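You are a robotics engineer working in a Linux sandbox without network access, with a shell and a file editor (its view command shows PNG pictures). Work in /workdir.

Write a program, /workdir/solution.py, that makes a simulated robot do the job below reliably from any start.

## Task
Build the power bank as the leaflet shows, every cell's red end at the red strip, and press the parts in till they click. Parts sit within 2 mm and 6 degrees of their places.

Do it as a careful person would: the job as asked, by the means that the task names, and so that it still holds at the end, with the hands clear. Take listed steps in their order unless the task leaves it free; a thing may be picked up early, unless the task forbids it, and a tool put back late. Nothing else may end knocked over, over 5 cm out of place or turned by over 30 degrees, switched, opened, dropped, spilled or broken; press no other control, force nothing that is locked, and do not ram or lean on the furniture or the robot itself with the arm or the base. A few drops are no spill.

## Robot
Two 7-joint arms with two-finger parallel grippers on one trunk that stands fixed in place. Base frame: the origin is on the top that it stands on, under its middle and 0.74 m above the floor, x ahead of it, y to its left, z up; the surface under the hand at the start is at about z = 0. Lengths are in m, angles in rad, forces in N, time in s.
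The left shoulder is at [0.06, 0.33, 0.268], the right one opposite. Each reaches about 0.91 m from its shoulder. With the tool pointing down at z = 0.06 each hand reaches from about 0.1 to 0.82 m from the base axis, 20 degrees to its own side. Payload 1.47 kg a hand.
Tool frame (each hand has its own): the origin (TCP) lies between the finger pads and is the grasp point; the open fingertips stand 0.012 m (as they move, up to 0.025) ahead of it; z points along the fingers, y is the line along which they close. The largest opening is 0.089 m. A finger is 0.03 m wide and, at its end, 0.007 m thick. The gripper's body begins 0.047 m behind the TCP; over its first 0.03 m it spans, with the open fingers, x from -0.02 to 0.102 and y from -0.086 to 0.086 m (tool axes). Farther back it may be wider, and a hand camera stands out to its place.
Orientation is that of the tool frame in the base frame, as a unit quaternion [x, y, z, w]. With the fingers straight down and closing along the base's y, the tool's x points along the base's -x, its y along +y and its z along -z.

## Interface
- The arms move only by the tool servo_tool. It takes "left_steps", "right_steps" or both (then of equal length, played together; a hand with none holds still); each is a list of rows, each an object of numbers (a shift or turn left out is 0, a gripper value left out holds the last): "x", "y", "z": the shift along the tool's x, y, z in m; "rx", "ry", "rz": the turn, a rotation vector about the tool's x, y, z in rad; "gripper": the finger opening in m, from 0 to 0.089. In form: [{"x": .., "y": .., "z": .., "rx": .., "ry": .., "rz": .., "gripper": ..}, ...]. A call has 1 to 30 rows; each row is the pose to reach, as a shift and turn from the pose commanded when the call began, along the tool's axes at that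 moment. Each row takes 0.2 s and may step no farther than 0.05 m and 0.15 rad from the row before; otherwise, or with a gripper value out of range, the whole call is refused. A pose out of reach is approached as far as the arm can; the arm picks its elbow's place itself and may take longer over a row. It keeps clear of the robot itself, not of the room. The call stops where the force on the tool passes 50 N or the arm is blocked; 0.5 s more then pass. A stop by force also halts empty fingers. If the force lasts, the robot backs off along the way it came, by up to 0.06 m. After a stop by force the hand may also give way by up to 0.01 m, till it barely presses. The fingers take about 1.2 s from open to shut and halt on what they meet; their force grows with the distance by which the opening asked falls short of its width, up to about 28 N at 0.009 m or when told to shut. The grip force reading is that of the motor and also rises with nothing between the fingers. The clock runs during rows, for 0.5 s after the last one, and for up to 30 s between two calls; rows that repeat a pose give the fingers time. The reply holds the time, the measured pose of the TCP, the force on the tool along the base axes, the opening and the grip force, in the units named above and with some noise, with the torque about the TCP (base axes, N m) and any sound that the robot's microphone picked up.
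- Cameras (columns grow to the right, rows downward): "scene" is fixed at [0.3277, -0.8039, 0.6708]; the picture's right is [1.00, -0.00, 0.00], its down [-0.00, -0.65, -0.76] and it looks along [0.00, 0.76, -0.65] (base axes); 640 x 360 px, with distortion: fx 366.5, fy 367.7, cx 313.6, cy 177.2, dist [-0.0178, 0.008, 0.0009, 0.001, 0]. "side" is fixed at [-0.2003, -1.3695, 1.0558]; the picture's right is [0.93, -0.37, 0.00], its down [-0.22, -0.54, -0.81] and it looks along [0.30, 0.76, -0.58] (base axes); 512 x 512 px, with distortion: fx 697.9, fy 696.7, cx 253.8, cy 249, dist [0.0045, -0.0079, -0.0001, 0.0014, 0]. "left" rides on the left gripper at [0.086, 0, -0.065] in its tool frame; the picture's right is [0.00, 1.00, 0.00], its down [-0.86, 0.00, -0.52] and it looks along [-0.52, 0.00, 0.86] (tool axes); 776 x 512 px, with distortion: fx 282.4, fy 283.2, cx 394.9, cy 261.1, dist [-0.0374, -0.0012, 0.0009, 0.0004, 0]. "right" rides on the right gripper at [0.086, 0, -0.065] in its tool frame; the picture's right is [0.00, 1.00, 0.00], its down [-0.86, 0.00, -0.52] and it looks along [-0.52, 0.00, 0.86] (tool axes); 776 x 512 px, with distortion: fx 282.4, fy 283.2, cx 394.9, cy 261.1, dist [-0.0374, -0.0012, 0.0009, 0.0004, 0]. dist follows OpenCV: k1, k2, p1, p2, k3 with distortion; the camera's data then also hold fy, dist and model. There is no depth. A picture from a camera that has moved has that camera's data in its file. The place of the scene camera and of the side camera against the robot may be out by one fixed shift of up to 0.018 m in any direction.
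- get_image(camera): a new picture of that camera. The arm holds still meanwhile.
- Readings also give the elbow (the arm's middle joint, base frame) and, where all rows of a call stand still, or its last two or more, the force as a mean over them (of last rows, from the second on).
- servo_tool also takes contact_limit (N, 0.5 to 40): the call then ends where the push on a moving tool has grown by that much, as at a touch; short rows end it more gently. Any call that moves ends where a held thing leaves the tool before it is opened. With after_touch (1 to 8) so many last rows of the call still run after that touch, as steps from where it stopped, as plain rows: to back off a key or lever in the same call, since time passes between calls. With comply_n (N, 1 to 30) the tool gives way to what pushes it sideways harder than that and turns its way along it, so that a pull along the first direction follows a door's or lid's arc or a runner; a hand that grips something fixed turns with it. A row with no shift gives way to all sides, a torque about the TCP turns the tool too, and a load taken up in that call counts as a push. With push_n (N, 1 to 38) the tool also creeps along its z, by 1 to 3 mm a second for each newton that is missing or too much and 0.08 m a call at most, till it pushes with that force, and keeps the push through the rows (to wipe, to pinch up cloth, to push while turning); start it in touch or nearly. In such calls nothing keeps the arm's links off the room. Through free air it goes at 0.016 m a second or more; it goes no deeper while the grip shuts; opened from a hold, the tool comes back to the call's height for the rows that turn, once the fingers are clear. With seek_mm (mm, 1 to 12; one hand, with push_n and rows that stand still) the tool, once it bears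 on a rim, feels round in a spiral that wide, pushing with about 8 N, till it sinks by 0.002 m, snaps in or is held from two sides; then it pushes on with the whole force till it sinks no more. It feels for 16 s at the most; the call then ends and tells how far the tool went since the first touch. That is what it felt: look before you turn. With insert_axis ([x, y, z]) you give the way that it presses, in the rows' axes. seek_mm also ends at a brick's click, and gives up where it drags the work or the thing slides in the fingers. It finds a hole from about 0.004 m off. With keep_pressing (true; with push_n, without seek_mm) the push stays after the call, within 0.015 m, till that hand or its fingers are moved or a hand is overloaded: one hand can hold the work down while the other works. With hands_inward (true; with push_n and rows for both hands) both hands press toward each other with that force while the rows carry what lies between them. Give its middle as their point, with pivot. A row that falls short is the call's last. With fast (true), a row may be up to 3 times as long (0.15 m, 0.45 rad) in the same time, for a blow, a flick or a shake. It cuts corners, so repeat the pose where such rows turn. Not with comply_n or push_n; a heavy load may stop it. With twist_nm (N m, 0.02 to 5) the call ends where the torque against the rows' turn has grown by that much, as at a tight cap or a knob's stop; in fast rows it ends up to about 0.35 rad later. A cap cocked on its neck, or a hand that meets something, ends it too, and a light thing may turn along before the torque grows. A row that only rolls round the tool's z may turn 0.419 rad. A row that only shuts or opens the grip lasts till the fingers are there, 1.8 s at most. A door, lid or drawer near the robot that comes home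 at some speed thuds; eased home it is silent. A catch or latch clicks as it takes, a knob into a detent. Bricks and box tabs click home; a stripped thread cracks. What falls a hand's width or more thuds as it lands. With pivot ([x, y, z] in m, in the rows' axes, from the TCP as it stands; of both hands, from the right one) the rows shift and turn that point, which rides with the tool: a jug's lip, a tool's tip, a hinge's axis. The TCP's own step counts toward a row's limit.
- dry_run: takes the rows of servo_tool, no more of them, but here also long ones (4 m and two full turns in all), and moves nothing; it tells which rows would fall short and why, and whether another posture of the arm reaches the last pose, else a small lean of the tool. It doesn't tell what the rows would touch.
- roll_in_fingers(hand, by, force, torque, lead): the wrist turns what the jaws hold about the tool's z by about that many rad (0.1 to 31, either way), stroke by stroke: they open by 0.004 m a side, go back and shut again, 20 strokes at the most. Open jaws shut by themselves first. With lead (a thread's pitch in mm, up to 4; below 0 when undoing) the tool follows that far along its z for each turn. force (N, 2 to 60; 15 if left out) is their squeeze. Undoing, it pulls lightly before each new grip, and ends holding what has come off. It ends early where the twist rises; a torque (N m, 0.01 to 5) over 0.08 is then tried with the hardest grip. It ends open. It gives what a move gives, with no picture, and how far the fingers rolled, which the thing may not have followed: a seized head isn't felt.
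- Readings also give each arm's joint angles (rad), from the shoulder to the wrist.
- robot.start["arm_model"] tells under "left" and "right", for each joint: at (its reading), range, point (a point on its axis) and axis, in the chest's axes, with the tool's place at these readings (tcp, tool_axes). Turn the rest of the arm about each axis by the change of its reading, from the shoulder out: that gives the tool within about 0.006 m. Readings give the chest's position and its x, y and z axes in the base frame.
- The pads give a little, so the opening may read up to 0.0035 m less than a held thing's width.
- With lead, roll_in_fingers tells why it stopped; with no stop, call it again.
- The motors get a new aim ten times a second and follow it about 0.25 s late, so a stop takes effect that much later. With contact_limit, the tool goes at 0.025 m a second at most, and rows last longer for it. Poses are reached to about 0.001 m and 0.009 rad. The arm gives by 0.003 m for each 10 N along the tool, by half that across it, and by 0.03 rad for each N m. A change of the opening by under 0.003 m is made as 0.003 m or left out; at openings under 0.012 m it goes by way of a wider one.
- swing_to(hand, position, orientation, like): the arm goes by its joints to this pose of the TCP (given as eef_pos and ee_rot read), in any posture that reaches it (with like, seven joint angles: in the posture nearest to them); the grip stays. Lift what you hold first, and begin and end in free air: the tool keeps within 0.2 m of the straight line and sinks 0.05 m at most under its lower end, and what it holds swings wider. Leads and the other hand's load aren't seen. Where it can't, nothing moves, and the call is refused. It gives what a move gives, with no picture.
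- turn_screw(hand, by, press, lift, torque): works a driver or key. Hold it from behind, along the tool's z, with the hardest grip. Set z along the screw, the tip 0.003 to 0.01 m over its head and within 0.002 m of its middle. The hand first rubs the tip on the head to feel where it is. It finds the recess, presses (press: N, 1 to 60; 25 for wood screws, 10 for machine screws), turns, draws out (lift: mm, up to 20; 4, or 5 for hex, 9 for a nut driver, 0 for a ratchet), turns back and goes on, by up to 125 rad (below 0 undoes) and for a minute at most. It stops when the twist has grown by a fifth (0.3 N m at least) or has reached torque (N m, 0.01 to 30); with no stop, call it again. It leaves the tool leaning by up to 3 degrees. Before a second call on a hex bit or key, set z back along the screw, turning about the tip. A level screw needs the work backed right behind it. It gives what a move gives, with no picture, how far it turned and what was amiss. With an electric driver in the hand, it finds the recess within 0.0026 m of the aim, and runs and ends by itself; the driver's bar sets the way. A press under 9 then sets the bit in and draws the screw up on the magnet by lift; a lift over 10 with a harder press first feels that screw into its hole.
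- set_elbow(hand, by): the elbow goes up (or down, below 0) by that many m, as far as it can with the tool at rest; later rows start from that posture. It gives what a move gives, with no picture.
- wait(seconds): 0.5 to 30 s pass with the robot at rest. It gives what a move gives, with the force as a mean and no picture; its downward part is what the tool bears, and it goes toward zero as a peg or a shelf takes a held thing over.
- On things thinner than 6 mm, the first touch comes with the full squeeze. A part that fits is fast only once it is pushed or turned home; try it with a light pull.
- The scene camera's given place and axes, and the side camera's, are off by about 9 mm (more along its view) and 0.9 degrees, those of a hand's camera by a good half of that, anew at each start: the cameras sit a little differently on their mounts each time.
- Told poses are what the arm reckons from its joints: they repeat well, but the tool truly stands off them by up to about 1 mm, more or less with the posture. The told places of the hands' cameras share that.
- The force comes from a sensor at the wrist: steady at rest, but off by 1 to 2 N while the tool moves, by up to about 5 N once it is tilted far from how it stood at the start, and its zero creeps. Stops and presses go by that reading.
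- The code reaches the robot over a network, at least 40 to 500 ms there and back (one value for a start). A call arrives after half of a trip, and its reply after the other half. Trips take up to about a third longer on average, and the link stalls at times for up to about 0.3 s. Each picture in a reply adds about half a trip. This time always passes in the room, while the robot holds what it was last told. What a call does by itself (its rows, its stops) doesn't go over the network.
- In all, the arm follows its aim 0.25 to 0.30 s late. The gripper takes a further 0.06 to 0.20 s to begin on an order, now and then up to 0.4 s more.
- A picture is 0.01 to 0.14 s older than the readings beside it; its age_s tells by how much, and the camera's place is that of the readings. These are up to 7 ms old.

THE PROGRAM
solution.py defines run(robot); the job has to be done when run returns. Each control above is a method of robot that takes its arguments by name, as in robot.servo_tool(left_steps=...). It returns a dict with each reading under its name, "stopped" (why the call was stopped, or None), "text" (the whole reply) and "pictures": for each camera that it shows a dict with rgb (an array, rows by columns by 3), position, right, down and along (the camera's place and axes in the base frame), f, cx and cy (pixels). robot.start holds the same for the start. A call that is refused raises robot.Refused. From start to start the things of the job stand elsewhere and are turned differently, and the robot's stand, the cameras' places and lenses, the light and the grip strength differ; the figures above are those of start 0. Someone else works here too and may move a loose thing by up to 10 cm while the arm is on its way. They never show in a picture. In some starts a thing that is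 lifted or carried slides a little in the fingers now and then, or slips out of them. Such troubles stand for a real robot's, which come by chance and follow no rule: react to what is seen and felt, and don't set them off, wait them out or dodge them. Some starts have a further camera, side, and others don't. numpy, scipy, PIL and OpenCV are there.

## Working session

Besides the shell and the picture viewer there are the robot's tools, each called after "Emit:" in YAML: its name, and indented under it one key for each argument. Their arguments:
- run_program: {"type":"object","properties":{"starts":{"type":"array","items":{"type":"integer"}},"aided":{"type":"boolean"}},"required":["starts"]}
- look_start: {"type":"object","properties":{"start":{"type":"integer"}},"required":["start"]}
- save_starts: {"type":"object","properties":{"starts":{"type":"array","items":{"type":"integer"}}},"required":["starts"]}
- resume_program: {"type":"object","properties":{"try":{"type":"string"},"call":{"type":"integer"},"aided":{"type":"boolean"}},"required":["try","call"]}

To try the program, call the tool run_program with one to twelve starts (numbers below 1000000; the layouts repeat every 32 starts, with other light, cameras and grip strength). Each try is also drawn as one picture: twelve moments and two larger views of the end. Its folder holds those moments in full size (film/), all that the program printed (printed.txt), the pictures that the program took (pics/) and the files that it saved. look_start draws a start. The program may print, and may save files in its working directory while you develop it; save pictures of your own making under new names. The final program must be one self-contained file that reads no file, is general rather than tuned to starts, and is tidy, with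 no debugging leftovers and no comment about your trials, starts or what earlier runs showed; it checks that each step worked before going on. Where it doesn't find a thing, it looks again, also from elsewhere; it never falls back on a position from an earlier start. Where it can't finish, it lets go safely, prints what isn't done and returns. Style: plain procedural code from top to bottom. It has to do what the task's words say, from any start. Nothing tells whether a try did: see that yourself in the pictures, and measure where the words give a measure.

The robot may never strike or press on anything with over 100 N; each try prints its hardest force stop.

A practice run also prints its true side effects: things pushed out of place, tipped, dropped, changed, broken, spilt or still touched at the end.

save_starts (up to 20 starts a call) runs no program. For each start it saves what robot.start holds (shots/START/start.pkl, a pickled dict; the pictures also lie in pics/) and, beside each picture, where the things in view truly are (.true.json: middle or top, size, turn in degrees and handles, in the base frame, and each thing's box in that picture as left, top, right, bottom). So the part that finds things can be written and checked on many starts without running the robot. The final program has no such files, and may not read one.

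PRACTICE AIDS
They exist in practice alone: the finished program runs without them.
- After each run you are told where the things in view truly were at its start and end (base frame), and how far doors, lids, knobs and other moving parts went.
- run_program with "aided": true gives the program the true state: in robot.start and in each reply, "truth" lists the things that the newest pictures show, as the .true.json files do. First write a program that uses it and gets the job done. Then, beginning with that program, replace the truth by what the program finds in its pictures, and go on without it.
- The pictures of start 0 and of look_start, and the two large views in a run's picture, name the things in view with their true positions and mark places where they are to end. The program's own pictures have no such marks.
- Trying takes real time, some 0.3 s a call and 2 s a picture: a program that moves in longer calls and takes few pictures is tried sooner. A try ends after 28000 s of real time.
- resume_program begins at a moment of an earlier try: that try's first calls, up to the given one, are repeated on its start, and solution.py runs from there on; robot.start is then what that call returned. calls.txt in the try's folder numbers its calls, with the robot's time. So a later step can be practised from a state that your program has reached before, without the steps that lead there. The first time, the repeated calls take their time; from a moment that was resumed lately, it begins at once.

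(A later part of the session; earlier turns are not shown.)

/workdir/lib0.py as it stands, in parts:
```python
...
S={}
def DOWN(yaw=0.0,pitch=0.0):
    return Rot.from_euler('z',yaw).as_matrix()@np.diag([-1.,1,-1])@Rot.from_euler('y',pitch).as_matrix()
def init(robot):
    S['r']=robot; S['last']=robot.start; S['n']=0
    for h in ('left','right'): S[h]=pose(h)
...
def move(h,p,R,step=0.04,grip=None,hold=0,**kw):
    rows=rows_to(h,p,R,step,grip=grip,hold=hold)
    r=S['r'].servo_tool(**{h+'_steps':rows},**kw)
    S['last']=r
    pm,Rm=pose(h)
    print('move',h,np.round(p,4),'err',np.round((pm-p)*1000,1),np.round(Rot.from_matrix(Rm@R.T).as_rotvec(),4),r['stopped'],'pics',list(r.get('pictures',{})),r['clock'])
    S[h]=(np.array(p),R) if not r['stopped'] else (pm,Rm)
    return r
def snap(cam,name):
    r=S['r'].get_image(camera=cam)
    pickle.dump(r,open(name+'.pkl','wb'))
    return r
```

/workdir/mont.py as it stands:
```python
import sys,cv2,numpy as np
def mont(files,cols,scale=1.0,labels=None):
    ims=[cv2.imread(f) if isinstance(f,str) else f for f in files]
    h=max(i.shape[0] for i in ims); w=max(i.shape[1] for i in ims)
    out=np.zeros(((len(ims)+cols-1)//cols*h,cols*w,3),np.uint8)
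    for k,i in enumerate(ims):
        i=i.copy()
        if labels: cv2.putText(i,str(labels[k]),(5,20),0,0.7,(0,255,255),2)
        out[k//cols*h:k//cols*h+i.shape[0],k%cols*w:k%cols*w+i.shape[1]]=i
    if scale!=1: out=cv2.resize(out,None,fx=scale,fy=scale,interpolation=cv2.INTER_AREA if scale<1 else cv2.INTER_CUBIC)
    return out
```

Emit:
run_program:
  starts: [7]
  aided: true

```text
start 7: the program ran to its end; ended at 36 s after 37 calls; force stops 0; side effects: none; picture: runs/004_start7/film.png
truly, at the start (base frame, m): red contact strip middle [0.476, 0.271, 0.013], turned -90.0 degrees; white contact strip middle [0.436, 0.271, 0.013], turned -90.0 degrees; orange port plate middle [0.281, -0.428, 0.014], turned -98.0 degrees; white torch lens middle [0.288, -0.323, 0.014], turned -98.0 degrees; purple key panel middle [0.281, -0.374, 0.014], turned -98.0 degrees; green round cell middle [0.212, 0.328, 0.009], turned 63.0 degrees; green round cell middle [0.222, 0.299, 0.011], turned -98.0 degrees; green round cell middle [0.334, 0.295, 0.016], turned -109.0 degrees; green round cell middle [0.397, 0.253, 0.013], turned -172.0 degrees; green round cell middle [0.318, 0.253, 0.014], turned 90.0 degrees; green round cell middle [0.292, 0.173, 0.015], turned -116.0 degrees; green round cell middle [0.203, 0.197, 0.009], turned 123.0 degrees; green round cell middle [0.228, 0.065, 0.009], turned -59.0 degrees; blue socket board middle [0.303, -0.219, 0.02], turned -98.0 degrees; charge display middle [0.295, -0.273, 0.014], turned -98.0 degrees; yellow cell bar middle [0.352, -0.327, 0.016], turned -98.0 degrees
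truly, at the end (base frame, m): red contact strip middle [0.476, 0.271, 0.013], turned -90.0 degrees; white contact strip middle [0.436, 0.271, 0.013], turned -90.0 degrees; orange port plate middle [0.281, -0.428, 0.014], turned -98.0 degrees; white torch lens middle [0.288, -0.323, 0.014], turned -98.0 degrees; purple key panel middle [0.281, -0.374, 0.014], turned -98.0 degrees; green round cell middle [0.212, 0.328, 0.009], turned 63.0 degrees; green round cell middle [0.222, 0.299, 0.011], turned -98.0 degrees; green round cell middle [0.334, 0.295, 0.016], turned -109.0 degrees; green round cell middle [0.397, 0.253, 0.013], turned -172.0 degrees; green round cell middle [0.318, 0.253, 0.014], turned 90.0 degrees; green round cell middle [0.292, 0.173, 0.015], turned -116.0 degrees; green round cell middle [0.203, 0.197, 0.009], turned 123.0 degrees; green round cell middle [0.228, 0.065, 0.009], turned -59.0 degrees; blue socket board middle [0.303, -0.219, 0.02], turned -98.0 degrees; charge display middle [0.295, -0.273, 0.014], turned -98.0 degrees; yellow cell bar middle [0.352, -0.327, 0.016], turned -98.0 degrees
2.632]
right_elbow: [0.0791, -0.3249, 0.5648]
left joints allow a turn about the tool's z of: [1.047, -6.283]
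chest position: [0.0001, -0.0, 0.2681]
chest axes: [[1.0, 0.0001, 0.0], [-0.0001, 1.0, 0.0], [0.0, 0.0, 1.0]]
['stopped', 'text', 'clock', 'left_eef_pos', 'left_ee_rot', 'left_wrist_force', 'left_ft_torque', 'left_opening', 'left_gripper_force', 'left_joint angles', 'left_elbow', 'right_eef_pos', 'right_ee_rot', 'right_wrist_force', 'right_ft_torque', 'right_opening', 'right_gripper_force', 'right_joint angles', 'right_elbow', "left joints allow a turn about the tool's z of", 'chest position', 'chest axes', 'truth', 'pictures']
1.0895075798034668
move right [ 0.33 -0.05  0.2 ] err [-0.6 -0.2 -0.1] [-0.002 -0.002 -0.002] None pics [] 3.3
taken
['stopped', 'text', 'taken', 'truth', 'pictures']
3.396247625350952
move right [ 0.33 -0.05  0.1 ] err [-0.3  0.3  0.1] [0. 0. 0.] None pics [] 4.7
move right [ 0.33 -0.05  0.06] err [ 0.4  0.5 -0.4] [-0.002  0.002  0.   ] None pics [] 5.9
move right [ 0.33 -0.09  0.06] err [-0.3 -0.1  0.1] [ 0.002 -0.002  0.   ] None pics [] 6.9
move right [ 0.33 -0.12  0.07] err [-0.1  0.6 -0.7] [ 0.0014  0.0042 -0.0339] None pics [] 10.6
move right [ 0.33 -0.04  0.07] err [ 2.8  0.7 -0.4] [-0.0028  0.0028 -0.0339] None pics [] 11.8
move right [0.33 0.04 0.07] err [ 5.5  0.4 -0.1] [ 0.      0.0028 -0.0339] None pics [] 13.8
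move right [0.33 0.04 0.12] err [ 5.4 -0.2  0.2] [ 0.002 -0.002 -0.032] None pics [] 17.8
move right [ 0.31 -0.22  0.1 ] err [-4.2  1.9 -0.6] [ 0.006 -0.002 -0.032] None pics [] 19.8
move right [ 0.3 -0.3  0.1] err [-5.9  1.2 -0.1] [ 0.002 -0.002 -0.034] None pics [] 21.4
move right [ 0.29 -0.4   0.1 ] err [-10.3   1.4  -0.5] [ 0.004 -0.002 -0.032] None pics [] 22.8
move right [ 0.42 -0.33  0.1 ] err [-7.1 -2.  -0.8] [ 0.     0.004 -0.032] None pics [] 24.4
move right [ 0.31 -0.42  0.05] err [-10.5   2.2  -0.2] [ 0.004 -0.004 -0.032] None pics [] 26.1
move right [ 0.31 -0.36  0.05] err [-8.7  1.5  0. ] [-0.002 -0.002 -0.032] None pics [] 27.3
move right [ 0.31 -0.3   0.05] err [-5.8  1.3 -0.2] [-0.002 -0.002 -0.034] None pics [] 28.5
move right [ 0.31 -0.24  0.05] err [-3.8  1.6 -0.4] [-0.002  0.    -0.032] None pics [] 29.7
move right [ 0.33 -0.3   0.2 ] err [-6.3  1.1  0.1] [ 0.004 -0.004 -0.032] None pics [] 31.6
move right [ 0.45 -0.05  0.18] err [ 2.4 -3.5 -0.1] [-0.0003  0.0049 -0.0385] None pics [] 33.6
move right [ 0.45 -0.05  0.18] err [ 1.1 -3.2 -0.1] [-0.0008 -0.0029 -0.0322] None pics [] 35.4
```

```bash
cd /workdir; ls runs/004_start7 runs/004_start7/*/; head -c 3500 runs/004_start7/printed.txt; cat runs/004_start7/calls.txt | head -20; python3 -c "
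import pickle
r=pickle.load(open('runs/004_start7/a0.pkl','rb'))
print({k:v for k,v in r.items() if k not in('pictures','truth')}); print({k:v for k,v in r['pictures']['right'].items() if k!='rgb'}); print(r['truth'])
"
```

```text
runs/004_start7:
a0.pkl
a1.pkl
a2.pkl
a3.pkl
a4.pkl
a5.pkl
a6.pkl
b0.pkl
b1.pkl
b2.pkl
b3.pkl
c0.pkl
c1.pkl
c2.pkl
c3.pkl
calls.txt
film
film.png
l0.pkl
l1.pkl
pics
printed.txt
solution.py

runs/004_start7/film/:
00_0s.png
01_6s.png
02_6s.png
03_12s.png
04_18s.png
05_18s.png
06_23s.png
07_23s.png
08_29s.png
09_34s.png
10_34s.png
11_36s.png

runs/004_start7/pics/:
000_left.json
000_left.png
000_right.json
000_right.png
000_scene.json
000_scene.png
000_side.json
000_side.png
003_right.json
003_right.png
005_right.json
005_right.png
008_right.json
008_right.png
010_right.json
010_right.png
012_right.json
012_right.png
015_right.json
015_right.png
017_right.json
017_right.png
021_right.json
021_right.png
023_right.json
023_right.png
026_right.json
026_right.png
028_right.json
028_right.png
030_right.json
030_right.png
032_right.json
032_right.png
035_right.json
035_right.png
037_right.json
037_right.png
041_right.json
041_right.png
043_right.json
043_right.png
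move left [0.3  0.45 0.3 ] err [0.1 0.2 0.2] [-0.002 -0.006  0.   ] None pics [] 1.8
clock: 1.8
left_eef_pos: [0.3001, 0.4502, 0.3002]
left_ee_rot: [0.0, 1.0, -0.001, 0.003]
left_wrist_force: [-0.1, 0.4, -0.1]
left_ft_torque: [-0.05, 0.0, 0.0]
left_opening: 0.0887
left_gripper_force: 0.1
left_joint angles: [0.787, -1.168, -0.698, 2.391, -0.648, 1.759, -2.819]
left_elbow: [-0.0949, 0.5338, 0.4203]
right_eef_pos: [0.4465, -0.1213, 0.2512]
right_ee_rot: [0.0, 1.0, 0.0, 0.0]
right_wrist_force: [-0.3, -0.3, 0.0]
right_ft_torque: [0.04, -0.04, 0.0]
right_opening: 0.0887
right_gripper_force: 0.1
right_joint angles: [0.642, -0.117, -0.141, 2.1, -0.017, 1.157, -2.632]
right_elbow: [0.0791, -0.3249, 0.5648]
left joints allow a turn about the tool's z of: [1.047, -6.283]
chest position: [0.0001, -0.0, 0.2681]
chest axes: [[1.0, 0.0001, 0.0], [-0.0001, 1.0, 0.0], [0.0, 0.0, 1.0]]
['stopped', 'text', 'clock', 'left_eef_pos', 'left_ee_rot', 'left_wrist_force', 'left_ft_torque', 'left_opening', 'left_gripper_force', 'left_joint angles', 'left_elbow', 'right_eef_pos', 'right_ee_rot', 'right_wrist_force', 'right_ft_torque', 'right_opening', 'right_gripper_force', 'right_joint angles', 'right_elbow', "left joints allow a turn about the tool's z of", 'chest position', 'chest axes', 'truth', 'pictures']
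1.0895075798034668
move right [ 0.33 -0.05  0.2 ] err [-0.6 -0.2 -0.1] [-0.002 -0.002 -0.002] None pics [] 3.3
taken
['stopped', 'text', 'taken', 'truth', 'pictures']
3.396247625350952
move right [ 0.33 -0.05  0.1 ] err [-0.3  0.3  0.1] [0. 0. 0.] None pics [] 4.7
move right [ 0.33 -0.05  0.06] err [ 0.4  0.5 -0.4] [-0.002  0.002  0.   ] None pics [] 5.9
move right [ 0.33 -0.09  0.06] err [-0.3 -0.1  0.1] [ 0.002 -0.002  0.   ] None pics [] 6.9
move right [ 0.33 -0.12  0.07] err [-0.1  0.6 -0.7] [ 0.0014  0.0042 -0.0339] None pics [] 10.6
move right [ 0.33 -0.04  0.07] err [ 2.8  0.7 -0.4] [-0.0028  0.0028 -0.0339] None pics [] 11.8
move right [0.33 0.04 0.07] err [ 5.5  0.4 -0.1] [ 0.      0.0028 -0.0339] None pics [] 13.8
move right [0.33 0.04 0.12] err [ 5.4 -0.2  0.2] [ 0.002 -0.002 -0.032] None pics [] 17.8
move right [ 0.31 -0.22  0.1 ] err [-4.2  1.9 -0.6] [ 0.006 -0.002 -0.032] None pics [] 19.8
move right [ 0.3 -0.3  0.1] err [-5.9  1.2 -0.1] [ 0.002 -0.002 -0.034] None pics [] 21.4
move right [ 0.29 -0.4   0.1 ] err [-10.3   1.4  -0.5] [ 0.004 -0.002 -0.032] None pics [] 22.8
move right [ 0.42 -0.33  0.1 ] err [-7.1 -2.  -0.8] [ 0.     0.004 -0.032] None pics [] 24.4
move right [ 0.31 -0.42  0.05] err [-10.5   2.2  -0.2] [ 0.004 -0.004 -0.032] None pics [] 26.1
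move right [ 0.31 -0.36  0.05] err [-8.7  1.5  0. ] [-0.002 -0.002 -0.032] None pics [] 27.3
move right [ 0.31 -0.3   0.05] err [-5.8  1.3 -0.2] [-0.002 -0.002 -0.034] None pics [] 28.5
move right [ 0.31 -0.24  0.05] err [-3.8  1.6 -0.4] [-0.002  0.    -0.032] None pics [] 29.7
move right [ 0.33 -0.3   0.2 ] err [-6.3  1.1  0.1] [ 0.004 -0.004 -0.032] None pics [] 31.6
move right [ 0.45 -0.05  0.18] err [ 2.4 -3.5 -0.1] [-0.0003  0.0049 -0.0385] None pics [] 33.6
move right [ 0.45 -0.05  0.18] err [ 1.1 -3.2 -0.1] [-0.0008 -0.0029 -0.0322] None pics [] 35.4
1 1.8 s servo_tool
2 3.3 s servo_tool
3 3.4 s get_image
4 4.7 s servo_tool
5 4.8 s get_image
6 5.9 s servo_tool
7 6.0 s get_image
8 6.9 s servo_tool
9 7.0 s get_image
10 10.6 s servo_tool
11 10.7 s get_image
12 11.8 s servo_tool
13 11.9 s get_image
14 13.8 s servo_tool
15 13.9 s get_image
16 17.8 s servo_tool
17 19.8 s servo_tool
18 19.9 s get_image
19 21.4 s servo_tool
20 21.5 s get_image
{'stopped': None, 'text': 'taken', 'taken': ''}
{'position': array([ 0.2426, -0.0508,  0.2648]), 'right': array([ 7.0e-04,  1.0e+00, -1.8e-03]), 'down': array([8.543e-01, 3.000e-04, 5.198e-01]), 'along': array([ 0.5198, -0.0018, -0.8543]), 'f': 282.4, 'cx': 394.9, 'cy': 261.1, 'fy': 283.2, 'dist': array([-0.0374, -0.0012,  0.0009,  0.0004,  0.    ]), 'model': 'radial', 'age_s': 0.09}
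[{'name': 'red contact strip', 'centre': [0.476, 0.271, 0.013], 'size': [0.17, 0.004, 0.017], 'yaw': -90.0, 'tilt': 0, 'foot_top_z': [0.004, 0.021]}, {'name': 'white contact strip', 'centre': [0.436, 0.271, 0.013], 'size': [0.17, 0.004, 0.017], 'yaw': -90.0, 'tilt': 0, 'foot_top_z': [0.004, 0.021]}, {'name': 'orange port plate', 'centre': [0.281, -0.428, 0.014], 'size': [0.003, 0.058, 0.019], 'yaw': -98.0, 'tilt': 0, 'foot_top_z': [0.004, 0.023]}, {'name': 'white torch lens', 'centre': [0.288, -0.323, 0.014], 'size': [0.02, 0.004, 0.019], 'yaw': -98.0, 'tilt': 0, 'foot_top_z': [0.004, 0.023]}, {'name': 'purple key panel', 'centre': [0.281, -0.374, 0.014], 'size': [0.02, 0.004, 0.019], 'yaw': -98.0, 'tilt': 0, 'foot_top_z': [0.004, 0.023]}, {'name': 'green round cell', 'centre': [0.212, 0.328, 0.009], 'size': [0.018, 0.065, 0.018], 'yaw': 63.0, 'tilt': 116, 'foot_top_z': [-0.003, 0.021]}, {'name': 'green round cell', 'centre': [0.222, 0.299, 0.011], 'size': [0.018, 0.065, 0.018], 'yaw': -98.0, 'tilt': 12, 'foot_top_z': [-0.002, 0.024]}, {'name': 'green round cell', 'centre': [0.334, 0.295, 0.016], 'size': [0.018, 0.065, 0.018], 'yaw': -109.0, 'tilt': 11, 'foot_top_z': [0.005, 0.027]}, {'name': 'green round cell', 'centre': [0.397, 0.253, 0.013], 'size': [0.018, 0.065, 0.018], 'yaw': -172.0, 'tilt': 11, 'foot_top_z': [0.002, 0.024]}, {'name': 'green round cell', 'centre': [0.318, 0.253, 0.014], 'size': [0.018, 0.065, 0.018], 'yaw': 90.0, 'tilt': 0, 'foot_top_z': [0.004, 0.023]}, {'name': 'green round cell', 'centre': [0.292, 0.173, 0.015], 'size': [0.018, 0.065, 0.018], 'yaw': -116.0, 'tilt': 34, 'foot_top_z': [0.0, 0.029]}, {'name': 'green round cell', 'centre': [0.203, 0.197, 0.009], 'size': [0.018, 0.065, 0.018], 'yaw': 123.0, 'tilt': 0, 'foot_top_z': [0.0, 0.018]}, {'name':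 'green round cell', 'centre': [0.228, 0.065, 0.009], 'size': [0.018, 0.065, 0.018], 'yaw': -59.0, 'tilt': 11, 'foot_top_z': [-0.002, 0.02]}, {'name': 'blue socket board', 'centre': [0.303, -0.219, 0.02], 'size': [0.028, 0.05, 0.011], 'yaw': -98.0, 'tilt': 0, 'foot_top_z': [0.014, 0.025]}, {'name': 'charge display', 'centre': [0.295, -0.273, 0.014], 'size': [0.018, 0.028, 0.008], 'yaw': -98.0, 'tilt': 0, 'foot_top_z': [0.01, 0.018]}, {'name': 'yellow cell bar', 'centre': [0.352, -0.327, 0.016], 'size': [0.176, 0.018, 0.003], 'yaw': -98.0, 'tilt': 0, 'foot_top_z': [0.014, 0.017]}]
```

```bash
cd /workdir; cat > vis.py <<'E'
import numpy as np, cv2, pickle
from mont import mont
def load(f):
    r=pickle.load(open(f,'rb'))
    if 'pictures' in r: return list(r['pictures'].values())[0]
    return r
def bgr(p): return np.ascontiguousarray(p['rgb'][:,:,::-1])
def proj(p,X):
    X=np.asarray(X,float)-p['position']
    z=X@p['along']; x=X@p['right']/z; y=X@p['down']/z
    k1,k2,p1,p2,k3=p['dist']; r2=x*x+y*y; g=1+k1*r2+k2*r2*r2+k3*r2**3
    xd=x*g+2*p1*x*y+p2*(r2+2*x*x); yd=y*g+p1*(r2+2*y*y)+2*p2*x*y
    return np.stack([p['f']*xd+p['cx'],p['fy']*yd+p['cy']],-1)
def ortho(p,c,yaw,w,h,z,res):
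    a=(np.arange(int(w/res))+.5)*res-w/2; b=h/2-(np.arange(int(h/res))+.5)*res
    A,B=np.meshgrid(a,b); cs,sn=np.cos(yaw),np.sin(yaw)
    X=np.stack([c[0]+cs*A-sn*B,c[1]+sn*A+cs*B,A*0+z],-1)
    u=proj(p,X).astype(np.float32)
    return cv2.remap(bgr(p),u[...,0],u[...,1],cv2.INTER_CUBIC)
E
python3 -c "
from vis import *
d='runs/004_start7/'
cv2.imwrite('v/a.png',mont([bgr(load(d+n+'.pkl'))[::-1,::-1] for n in ['l0','l1']],1,1.6))
cv2.imwrite('v/b.jpg',mont([bgr(load(d+n+'.pkl')) for n in ['a0','a1','a2','a3','a4','a5']],2,1.25))
"
```

```text
(no output)
```

View /workdir/v/a.png

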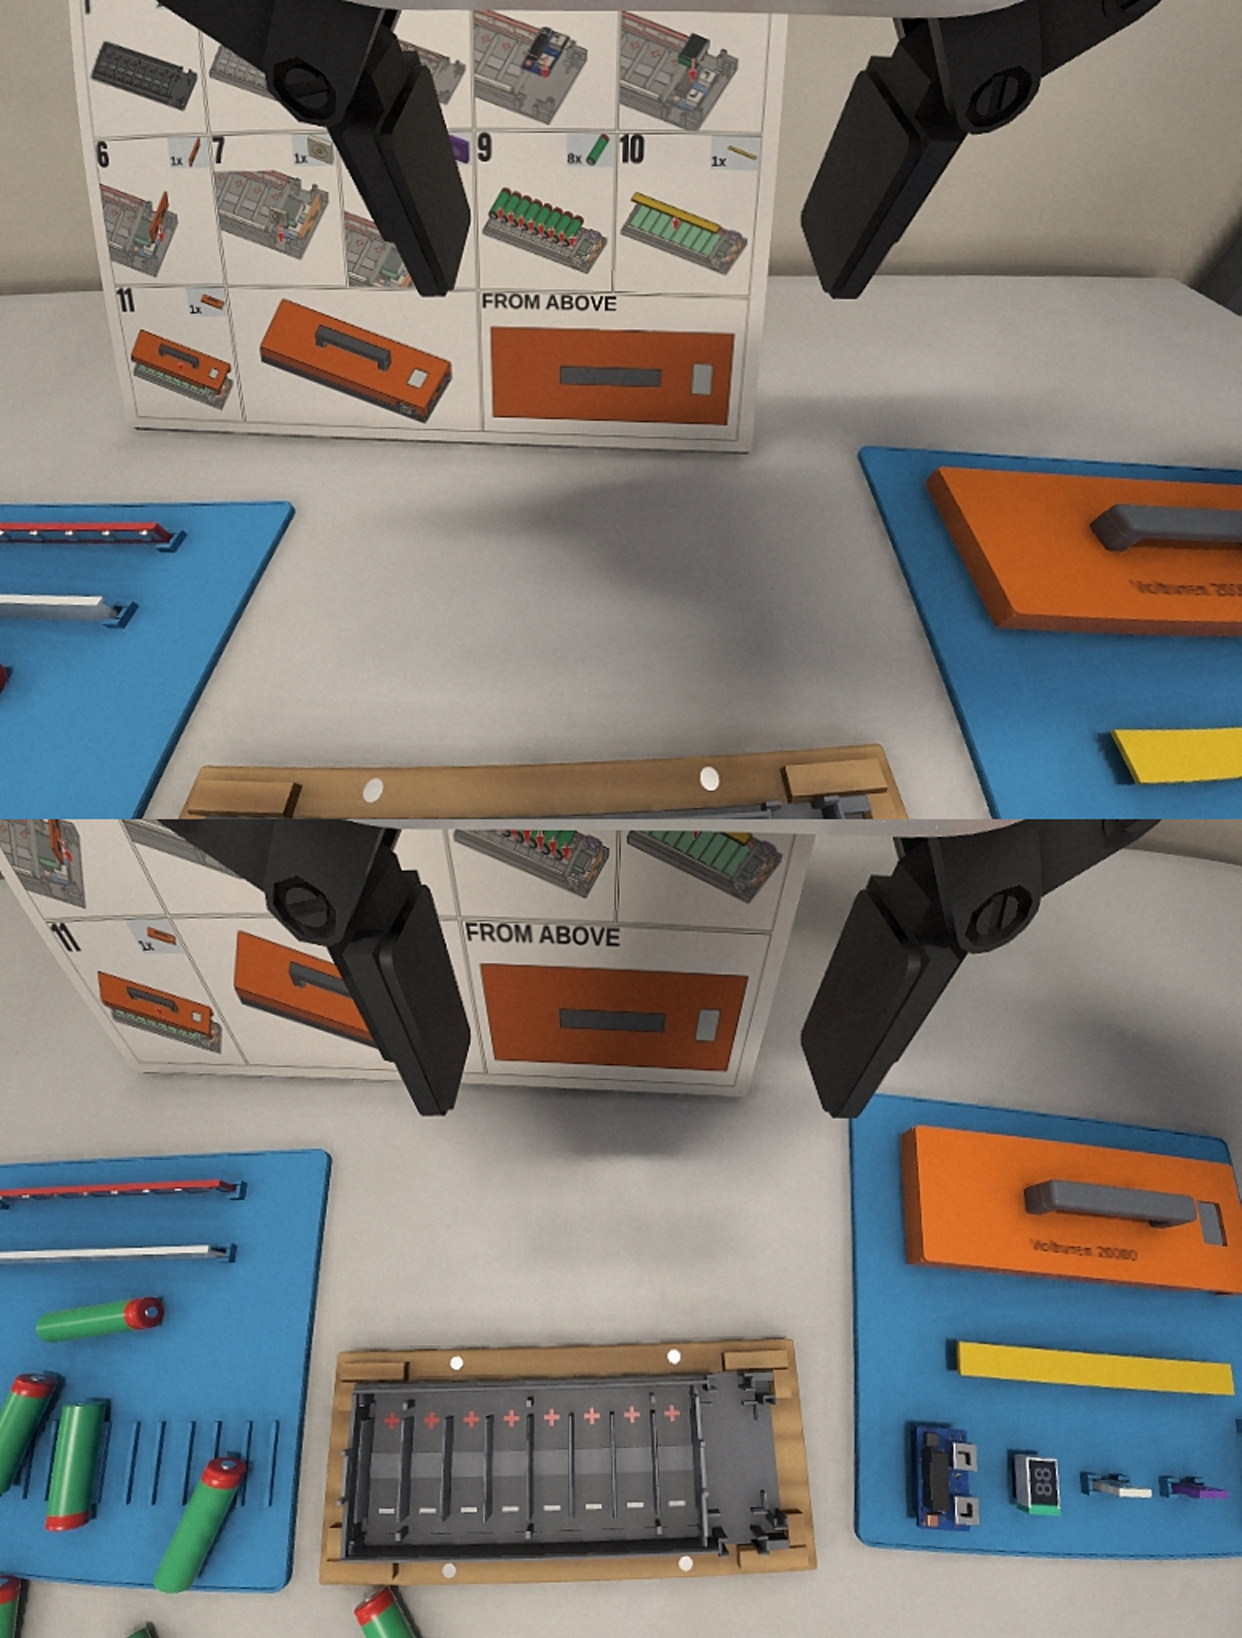

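View /workdir/v/b.jpg

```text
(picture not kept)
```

```bash
cd /workdir; python3 -c "
from vis import *
d='runs/004_start7/'
cv2.imwrite('v/b.jpg',mont([bgr(load(d+n+'.pkl'))[:330,150:650] for n in ['b0','b2','c0','c1','c2','c3']],2,1.9))
"
cat >> vis.py <<'E'
def ray(p,uv):
    uv=np.asarray(uv,float).reshape(-1,1,2)
    K=np.array([[p['f'],0,p['cx']],[0,p['fy'],p['cy']],[0,0,1]])
    n=cv2.undistortPointsIter(uv,K,np.array(p['dist'],float),None,None,(3,50,1e-9)).reshape(-1,2)
    d=n[:,:1]*p['right']+n[:,1:]*p['down']+p['along']
    return d/np.linalg.norm(d,axis=1,keepdims=True)
def tri(obs):
    A=np.zeros((3,3));b=np.zeros(3)
    for p,uv in obs:
        d=ray(p,uv)[0];M=np.eye(3)-np.outer(d,d);A+=M;b+=M@p['position']
    return np.linalg.solve(A,b)
def onz(p,uv,z):
    d=ray(p,uv); return p['position']+d*((z-p['position'][2])/d[:,2:])
E
python3 -c "
from vis import *
d='runs/004_start7/'
l0=load(d+'l0.pkl');a0=load(d+'a0.pkl');l1=load(d+'l1.pkl')
f=lambda u,v:(775-u/1.6,511-v/1.6)
print(onz(l0,[f(135,428),f(750,452)],0))
print(tri([(l0,f(483,297)),(a0,(561/1.245,537/1.245))]))
print(tri([(l0,f(483,297)),(l1,f(467,925-819))]))
print(onz(a0,[(340/1.245,156/1.245),(714/1.245,158/1.245)],0.008))
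"
```

```text
[[ 0.57632436  0.27377238  0.        ]
 [ 0.54006465 -0.14840574  0.        ]]
[0.61213589 0.0196541  0.07388604]
[0.59008882 0.01305865 0.08599564]
[[ 0.26629156 -0.15310373  0.008     ]
 [ 0.26677305  0.09902142  0.008     ]]
```

View /workdir/v/b.jpg

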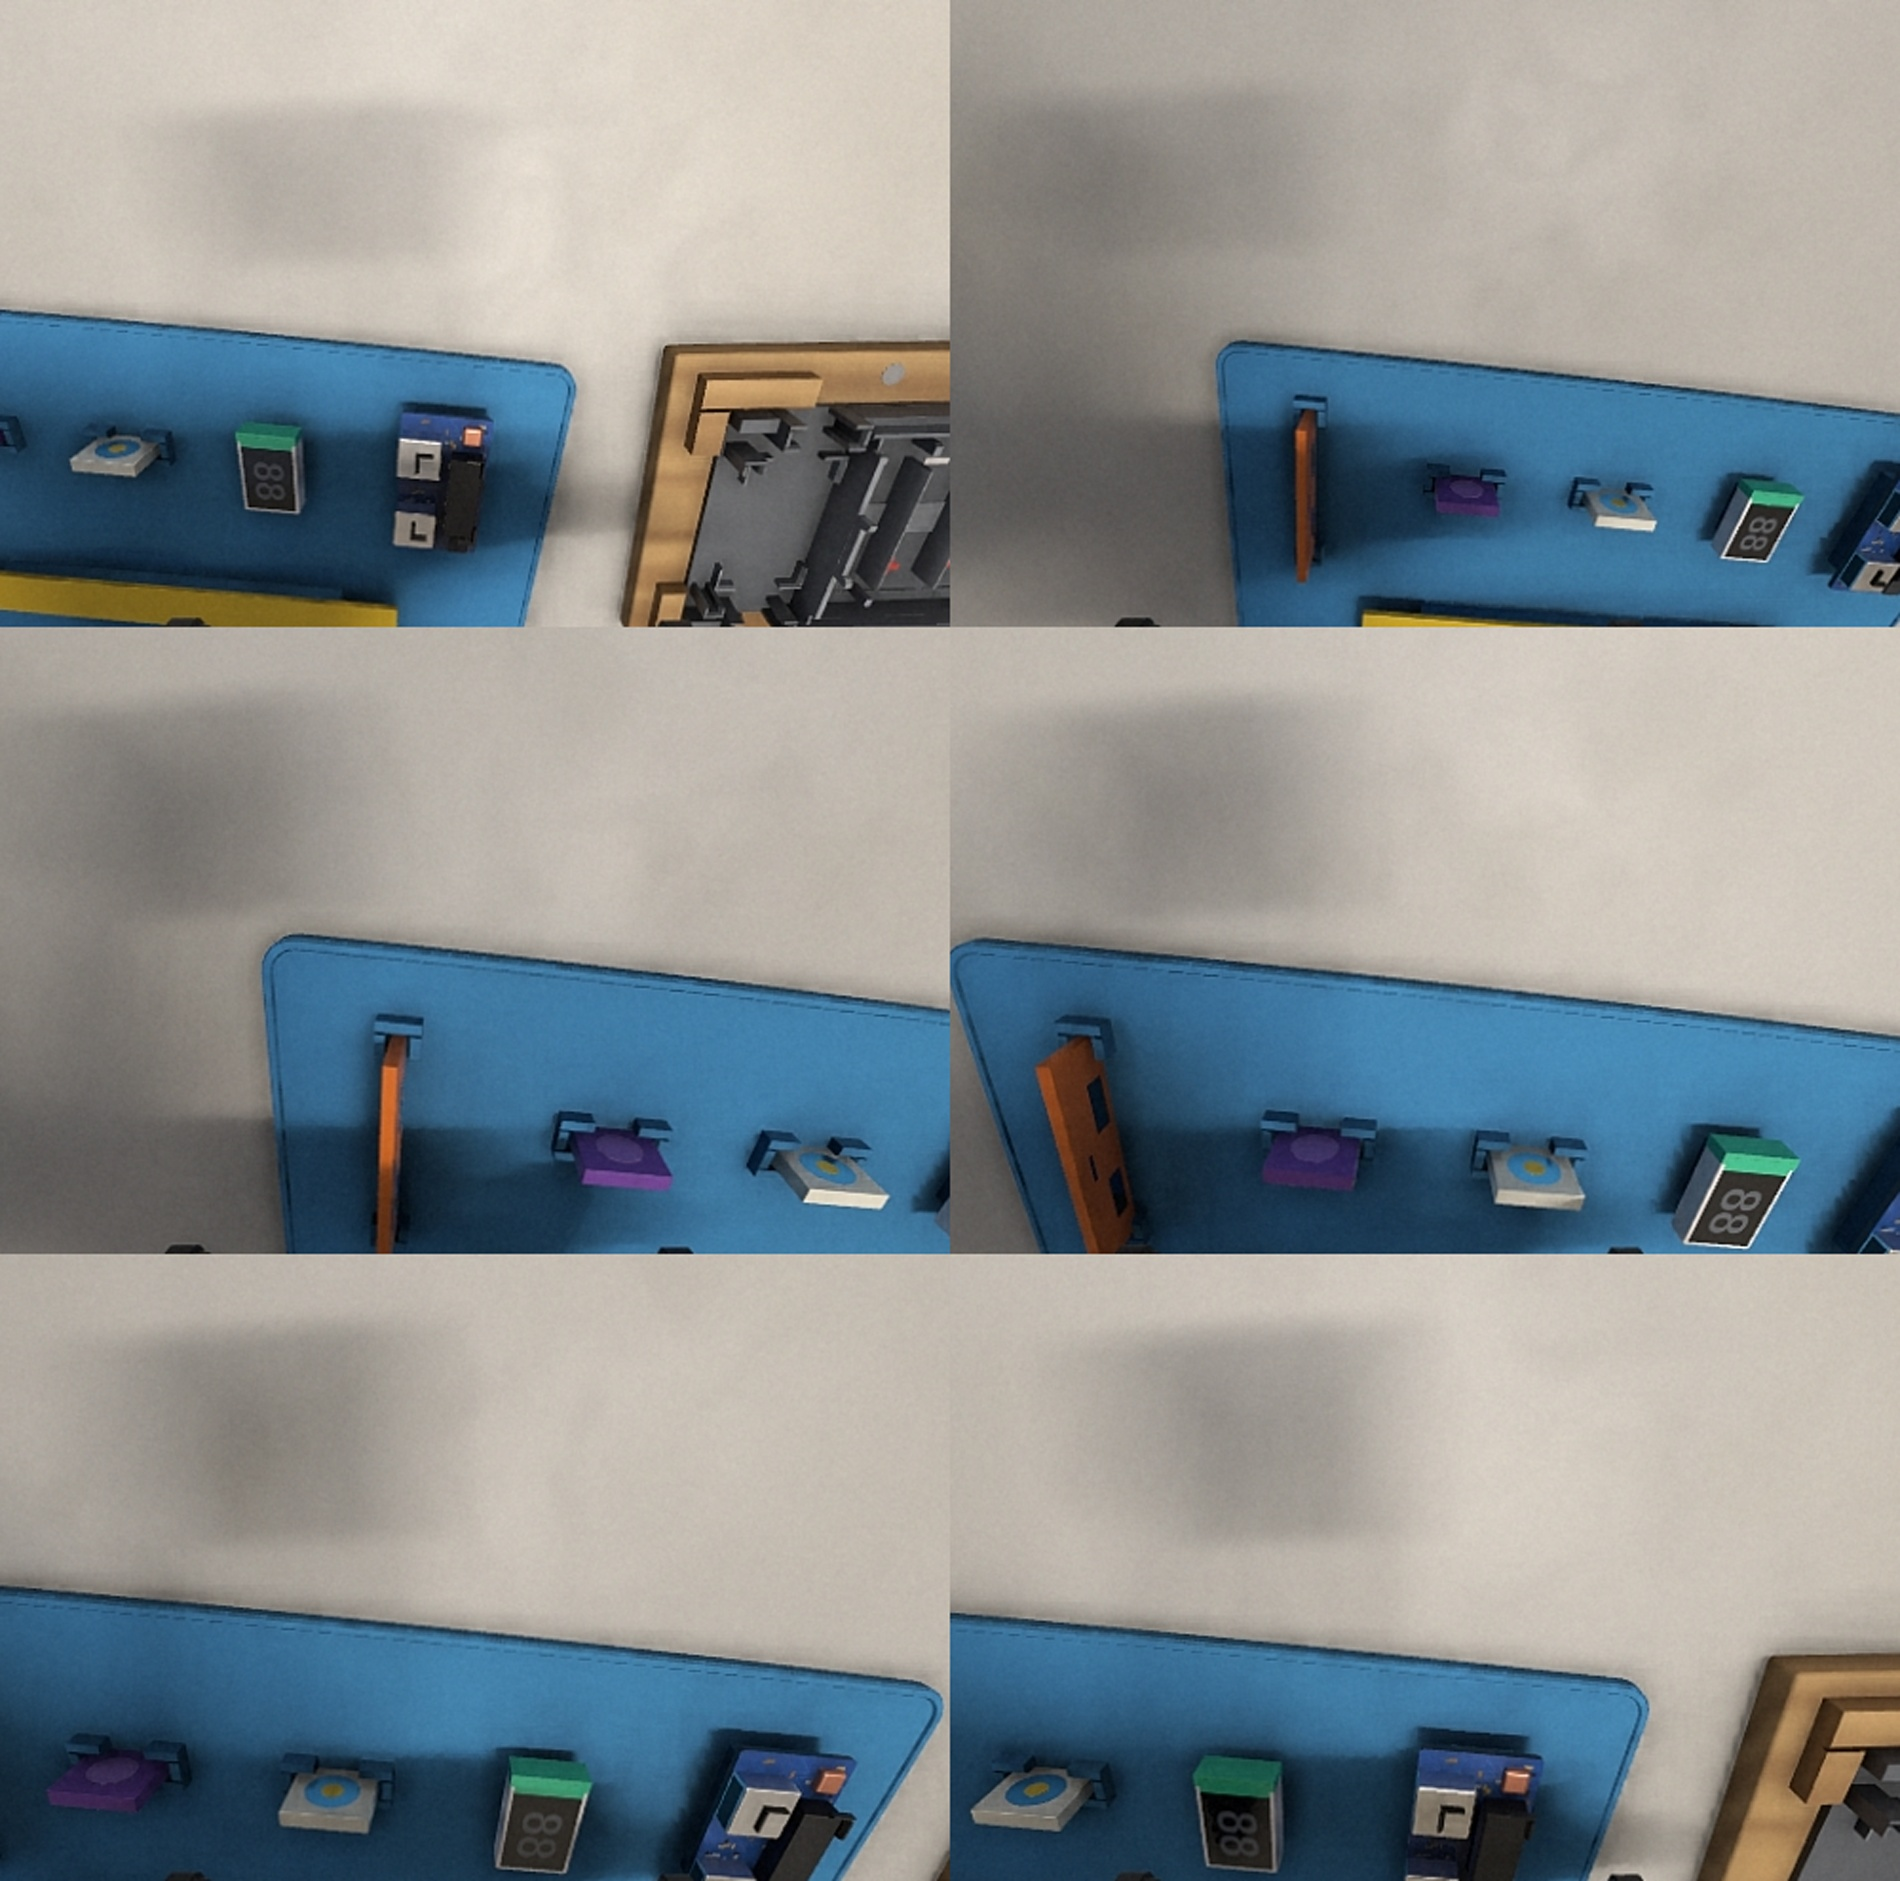

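```bash
cd /workdir; python3 - <<'E'
import re
s=open('lib0.py').read()
s=s.replace("S[h]=(np.array(p),R) if not r['stopped'] else (pm,Rm)","""bad=r['stopped'] or np.linalg.norm(pm-p)>0.002 or np.linalg.norm(Rot.from_matrix(Rm@R.T).as_rotvec())>0.012
    if bad: print(r['text'][:300] if not r['stopped'] else r['stopped'], [l for l in r['text'].split('\\n')][16:])
    S[h]=(np.array(p),R) if not bad else (pm,Rm)""")
open('lib0.py','w').write(s)
E
cat > body.py <<'E'
def run(robot):
    init(robot)
    r=move('left',[0.3,0.55,0.3],DOWN())
    a=np.radians(60); up=np.array([np.cos(a),0,np.sin(a)]); n=np.array([-np.sin(a),0,np.cos(a)])
    R=DOWN(0,-0.8)
    move('right',[0.48,-0.05,0.22],R)
    move('right',[0.50,0.05,0.25],DOWN(0,-0.55)); snap('right','w')
    k=0
    for t in (0.26,0.17):
      for y in ((-0.08,0.0,0.06,0.13,0.2) if t>0.2 else (0.2,0.13,0.06,0.0,-0.08)):
        P=np.array([0.553+0.06*y,y,0])+t*up+0.04*n
        move('right',P,R); snap('right','l%d'%k); k+=1
    move('right',[0.45,-0.05,0.22],R)
    move('right',[0.33,-0.05,0.2],DOWN())
    k=0
    for y in (-0.12,-0.06,0.0,0.06):
      for x,pt in ((0.36,0.25),(0.40,0.5),(0.43,0.5)):
        move('right',[x,y,0.055],DOWN(0,pt*0.6)); snap('right','t%d'%k); k+=1
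E
cat lib0.py body.py > solution.py
```

```text
(no output)
```

Emit:
run_program:
  starts: [7]

```text
start 7: the program ran to its end; ended at 40 s after 50 calls; force stops 0; side effects: none; picture: runs/005_start7/film.png
truly, at the start (base frame, m): red contact strip middle [0.476, 0.271, 0.013], turned -90.0 degrees; white contact strip middle [0.436, 0.271, 0.013], turned -90.0 degrees; orange port plate middle [0.281, -0.428, 0.014], turned -98.0 degrees; white torch lens middle [0.288, -0.323, 0.014], turned -98.0 degrees; purple key panel middle [0.281, -0.374, 0.014], turned -98.0 degrees; green round cell middle [0.212, 0.328, 0.009], turned 63.0 degrees; green round cell middle [0.222, 0.299, 0.011], turned -98.0 degrees; green round cell middle [0.334, 0.295, 0.016], turned -109.0 degrees; green round cell middle [0.397, 0.253, 0.013], turned -172.0 degrees; green round cell middle [0.318, 0.253, 0.014], turned 90.0 degrees; green round cell middle [0.292, 0.173, 0.015], turned -116.0 degrees; green round cell middle [0.203, 0.197, 0.009], turned 123.0 degrees; green round cell middle [0.228, 0.065, 0.009], turned -59.0 degrees; blue socket board middle [0.303, -0.219, 0.02], turned -98.0 degrees; charge display middle [0.295, -0.273, 0.014], turned -98.0 degrees; yellow cell bar middle [0.352, -0.327, 0.016], turned -98.0 degrees
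truly, at the end (base frame, m): red contact strip middle [0.476, 0.271, 0.013], turned -90.0 degrees; white contact strip middle [0.436, 0.271, 0.013], turned -90.0 degrees; orange port plate middle [0.281, -0.428, 0.014], turned -98.0 degrees; white torch lens middle [0.288, -0.323, 0.014], turned -98.0 degrees; purple key panel middle [0.281, -0.374, 0.014], turned -98.0 degrees; green round cell middle [0.212, 0.328, 0.009], turned 63.0 degrees; green round cell middle [0.222, 0.299, 0.011], turned -98.0 degrees; green round cell middle [0.334, 0.295, 0.016], turned -109.0 degrees; green round cell middle [0.397, 0.253, 0.013], turned -172.0 degrees; green round cell middle [0.318, 0.253, 0.014], turned 90.0 degrees; green round cell middle [0.292, 0.173, 0.015], turned -116.0 degrees; green round cell middle [0.203, 0.197, 0.009], turned 123.0 degrees; green round cell middle [0.228, 0.065, 0.009], turned -59.0 degrees; blue socket board middle [0.303, -0.219, 0.02], turned -98.0 degrees; charge display middle [0.295, -0.273, 0.014], turned -98.0 degrees; yellow cell bar middle [0.352, -0.327, 0.016], turned -98.0 degrees
0.48 -0.05  0.22] err [-0.3  0.   0.3] [ 0.0008 -0.0037 -0.0018] None pics [] 4.9
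move right [0.5  0.05 0.25] err [ 0.1  0.5 -0.2] [-0.0058  0.0033 -0.0016] None pics [] 6.1
move right [ 0.6436 -0.08    0.2452] err [0.2 0.7 0.3] [0.0018 0.0033 0.0008] None pics [] 7.9
move right [0.6484 0.     0.2452] err [0.7 0.1 0.4] [ 0.     -0.0011  0.    ] None pics [] 9.3
move right [0.652  0.06   0.2452] err [0.5 0.  0.5] [ 0.0008  0.0007 -0.0018] None pics [] 10.5
move right [0.6562 0.13   0.2452] err [ 0.3 -1.1  0.5] [ 0.0016 -0.0011 -0.0037] None pics [] 11.7
move right [0.6604 0.2    0.2452] err [-0.2 -0.3  0.9] [ 0.0026  0.0007 -0.0011] None pics [] 12.9
move right [0.6154 0.2    0.1672] err [-0.7 -0.4 -0.2] [ 0.0018 -0.0011  0.0008] None pics [] 14.5
move right [0.6112 0.13   0.1672] err [-0.2  0.2 -0.5] [ 0.0018 -0.0011  0.0008] None pics [] 16.5
move right [0.607  0.06   0.1672] err [ 0.2  0.3 -0. ] [ 0.0018 -0.0011  0.0008] None pics [] 18.5
move right [0.6034 0.     0.1672] err [-0.5  0.9 -0.2] [ 0.0037 -0.0011  0.0016] None pics [] 19.7
move right [ 0.5986 -0.08    0.1672] err [-0.4  0.7  0.4] [ 0.0037 -0.003   0.0016] None pics [] 21.1
move right [ 0.45 -0.05  0.22] err [-0.7  0.3  0.3] [ 0.0045 -0.003  -0.0003] None pics [] 22.9
move right [ 0.33 -0.05  0.2 ] err [ 0.2 -0.3 -0.4] [-0.004  0.     0.002] None pics [] 25.6
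move right [ 0.36  -0.12   0.055] err [ 0.4 -0.4 -0.1] [0.0001 0.0002 0.002 ] None pics [] 27.2
move right [ 0.4   -0.12   0.055] err [ 1.3 -0.2  0.3] [ 0.0043 -0.0009  0.0014] None pics [] 28.4
move right [ 0.43  -0.12   0.055] err [ 0.4 -0.3 -0.5] [0.0043 0.001  0.0014] None pics [] 29.4
move right [ 0.36  -0.06   0.055] err [-0.2  0.1  0.2] [ 0.0041 -0.0018  0.0017] None pics [] 30.8
move right [ 0.4   -0.06   0.055] err [0.2 0.4 0.5] [ 0.0026 -0.0009  0.0037] None pics [] 32.0
move right [ 0.43  -0.06   0.055] err [0.2 0.1 0.1] [ 0.0026 -0.0009  0.0037] None pics [] 33.0
move right [0.36  0.    0.055] err [-0.5  0.4  0. ] [-0.002   0.0002  0.0001] None pics [] 34.4
move right [0.4   0.    0.055] err [ 0.1  0.2 -0.2] [ 0.0023 -0.0009  0.0017] None pics [] 35.6
move right [0.43  0.    0.055] err [ 0.   0.5 -0.2] [ 0.0003 -0.0009  0.002 ] None pics [] 36.6
move right [0.36  0.06  0.055] err [0.7 0.1 0.4] [ 0.002  -0.0058 -0.0001] None pics [] 38.0
move right [0.4   0.06  0.055] err [-0.3  1.1  0.7] [-0.0014 -0.0029  0.0043] None pics [] 39.2
move right [0.43  0.06  0.055] err [-0.2 -0.1 -0.4] [-0.0017  0.001   0.0023] None pics [] 40.2
```

```bash
cd /workdir; python3 -c "
from vis import *
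d='runs/005_start7/'
cv2.imwrite('v/a.jpg',mont([bgr(load(d+'l%d.pkl'%n))[::-1,::-1][130:,140:640] for n in [4,3,2,1,0,5,6,7,8]],3,1.3))
"
```

```text
(no output)
```

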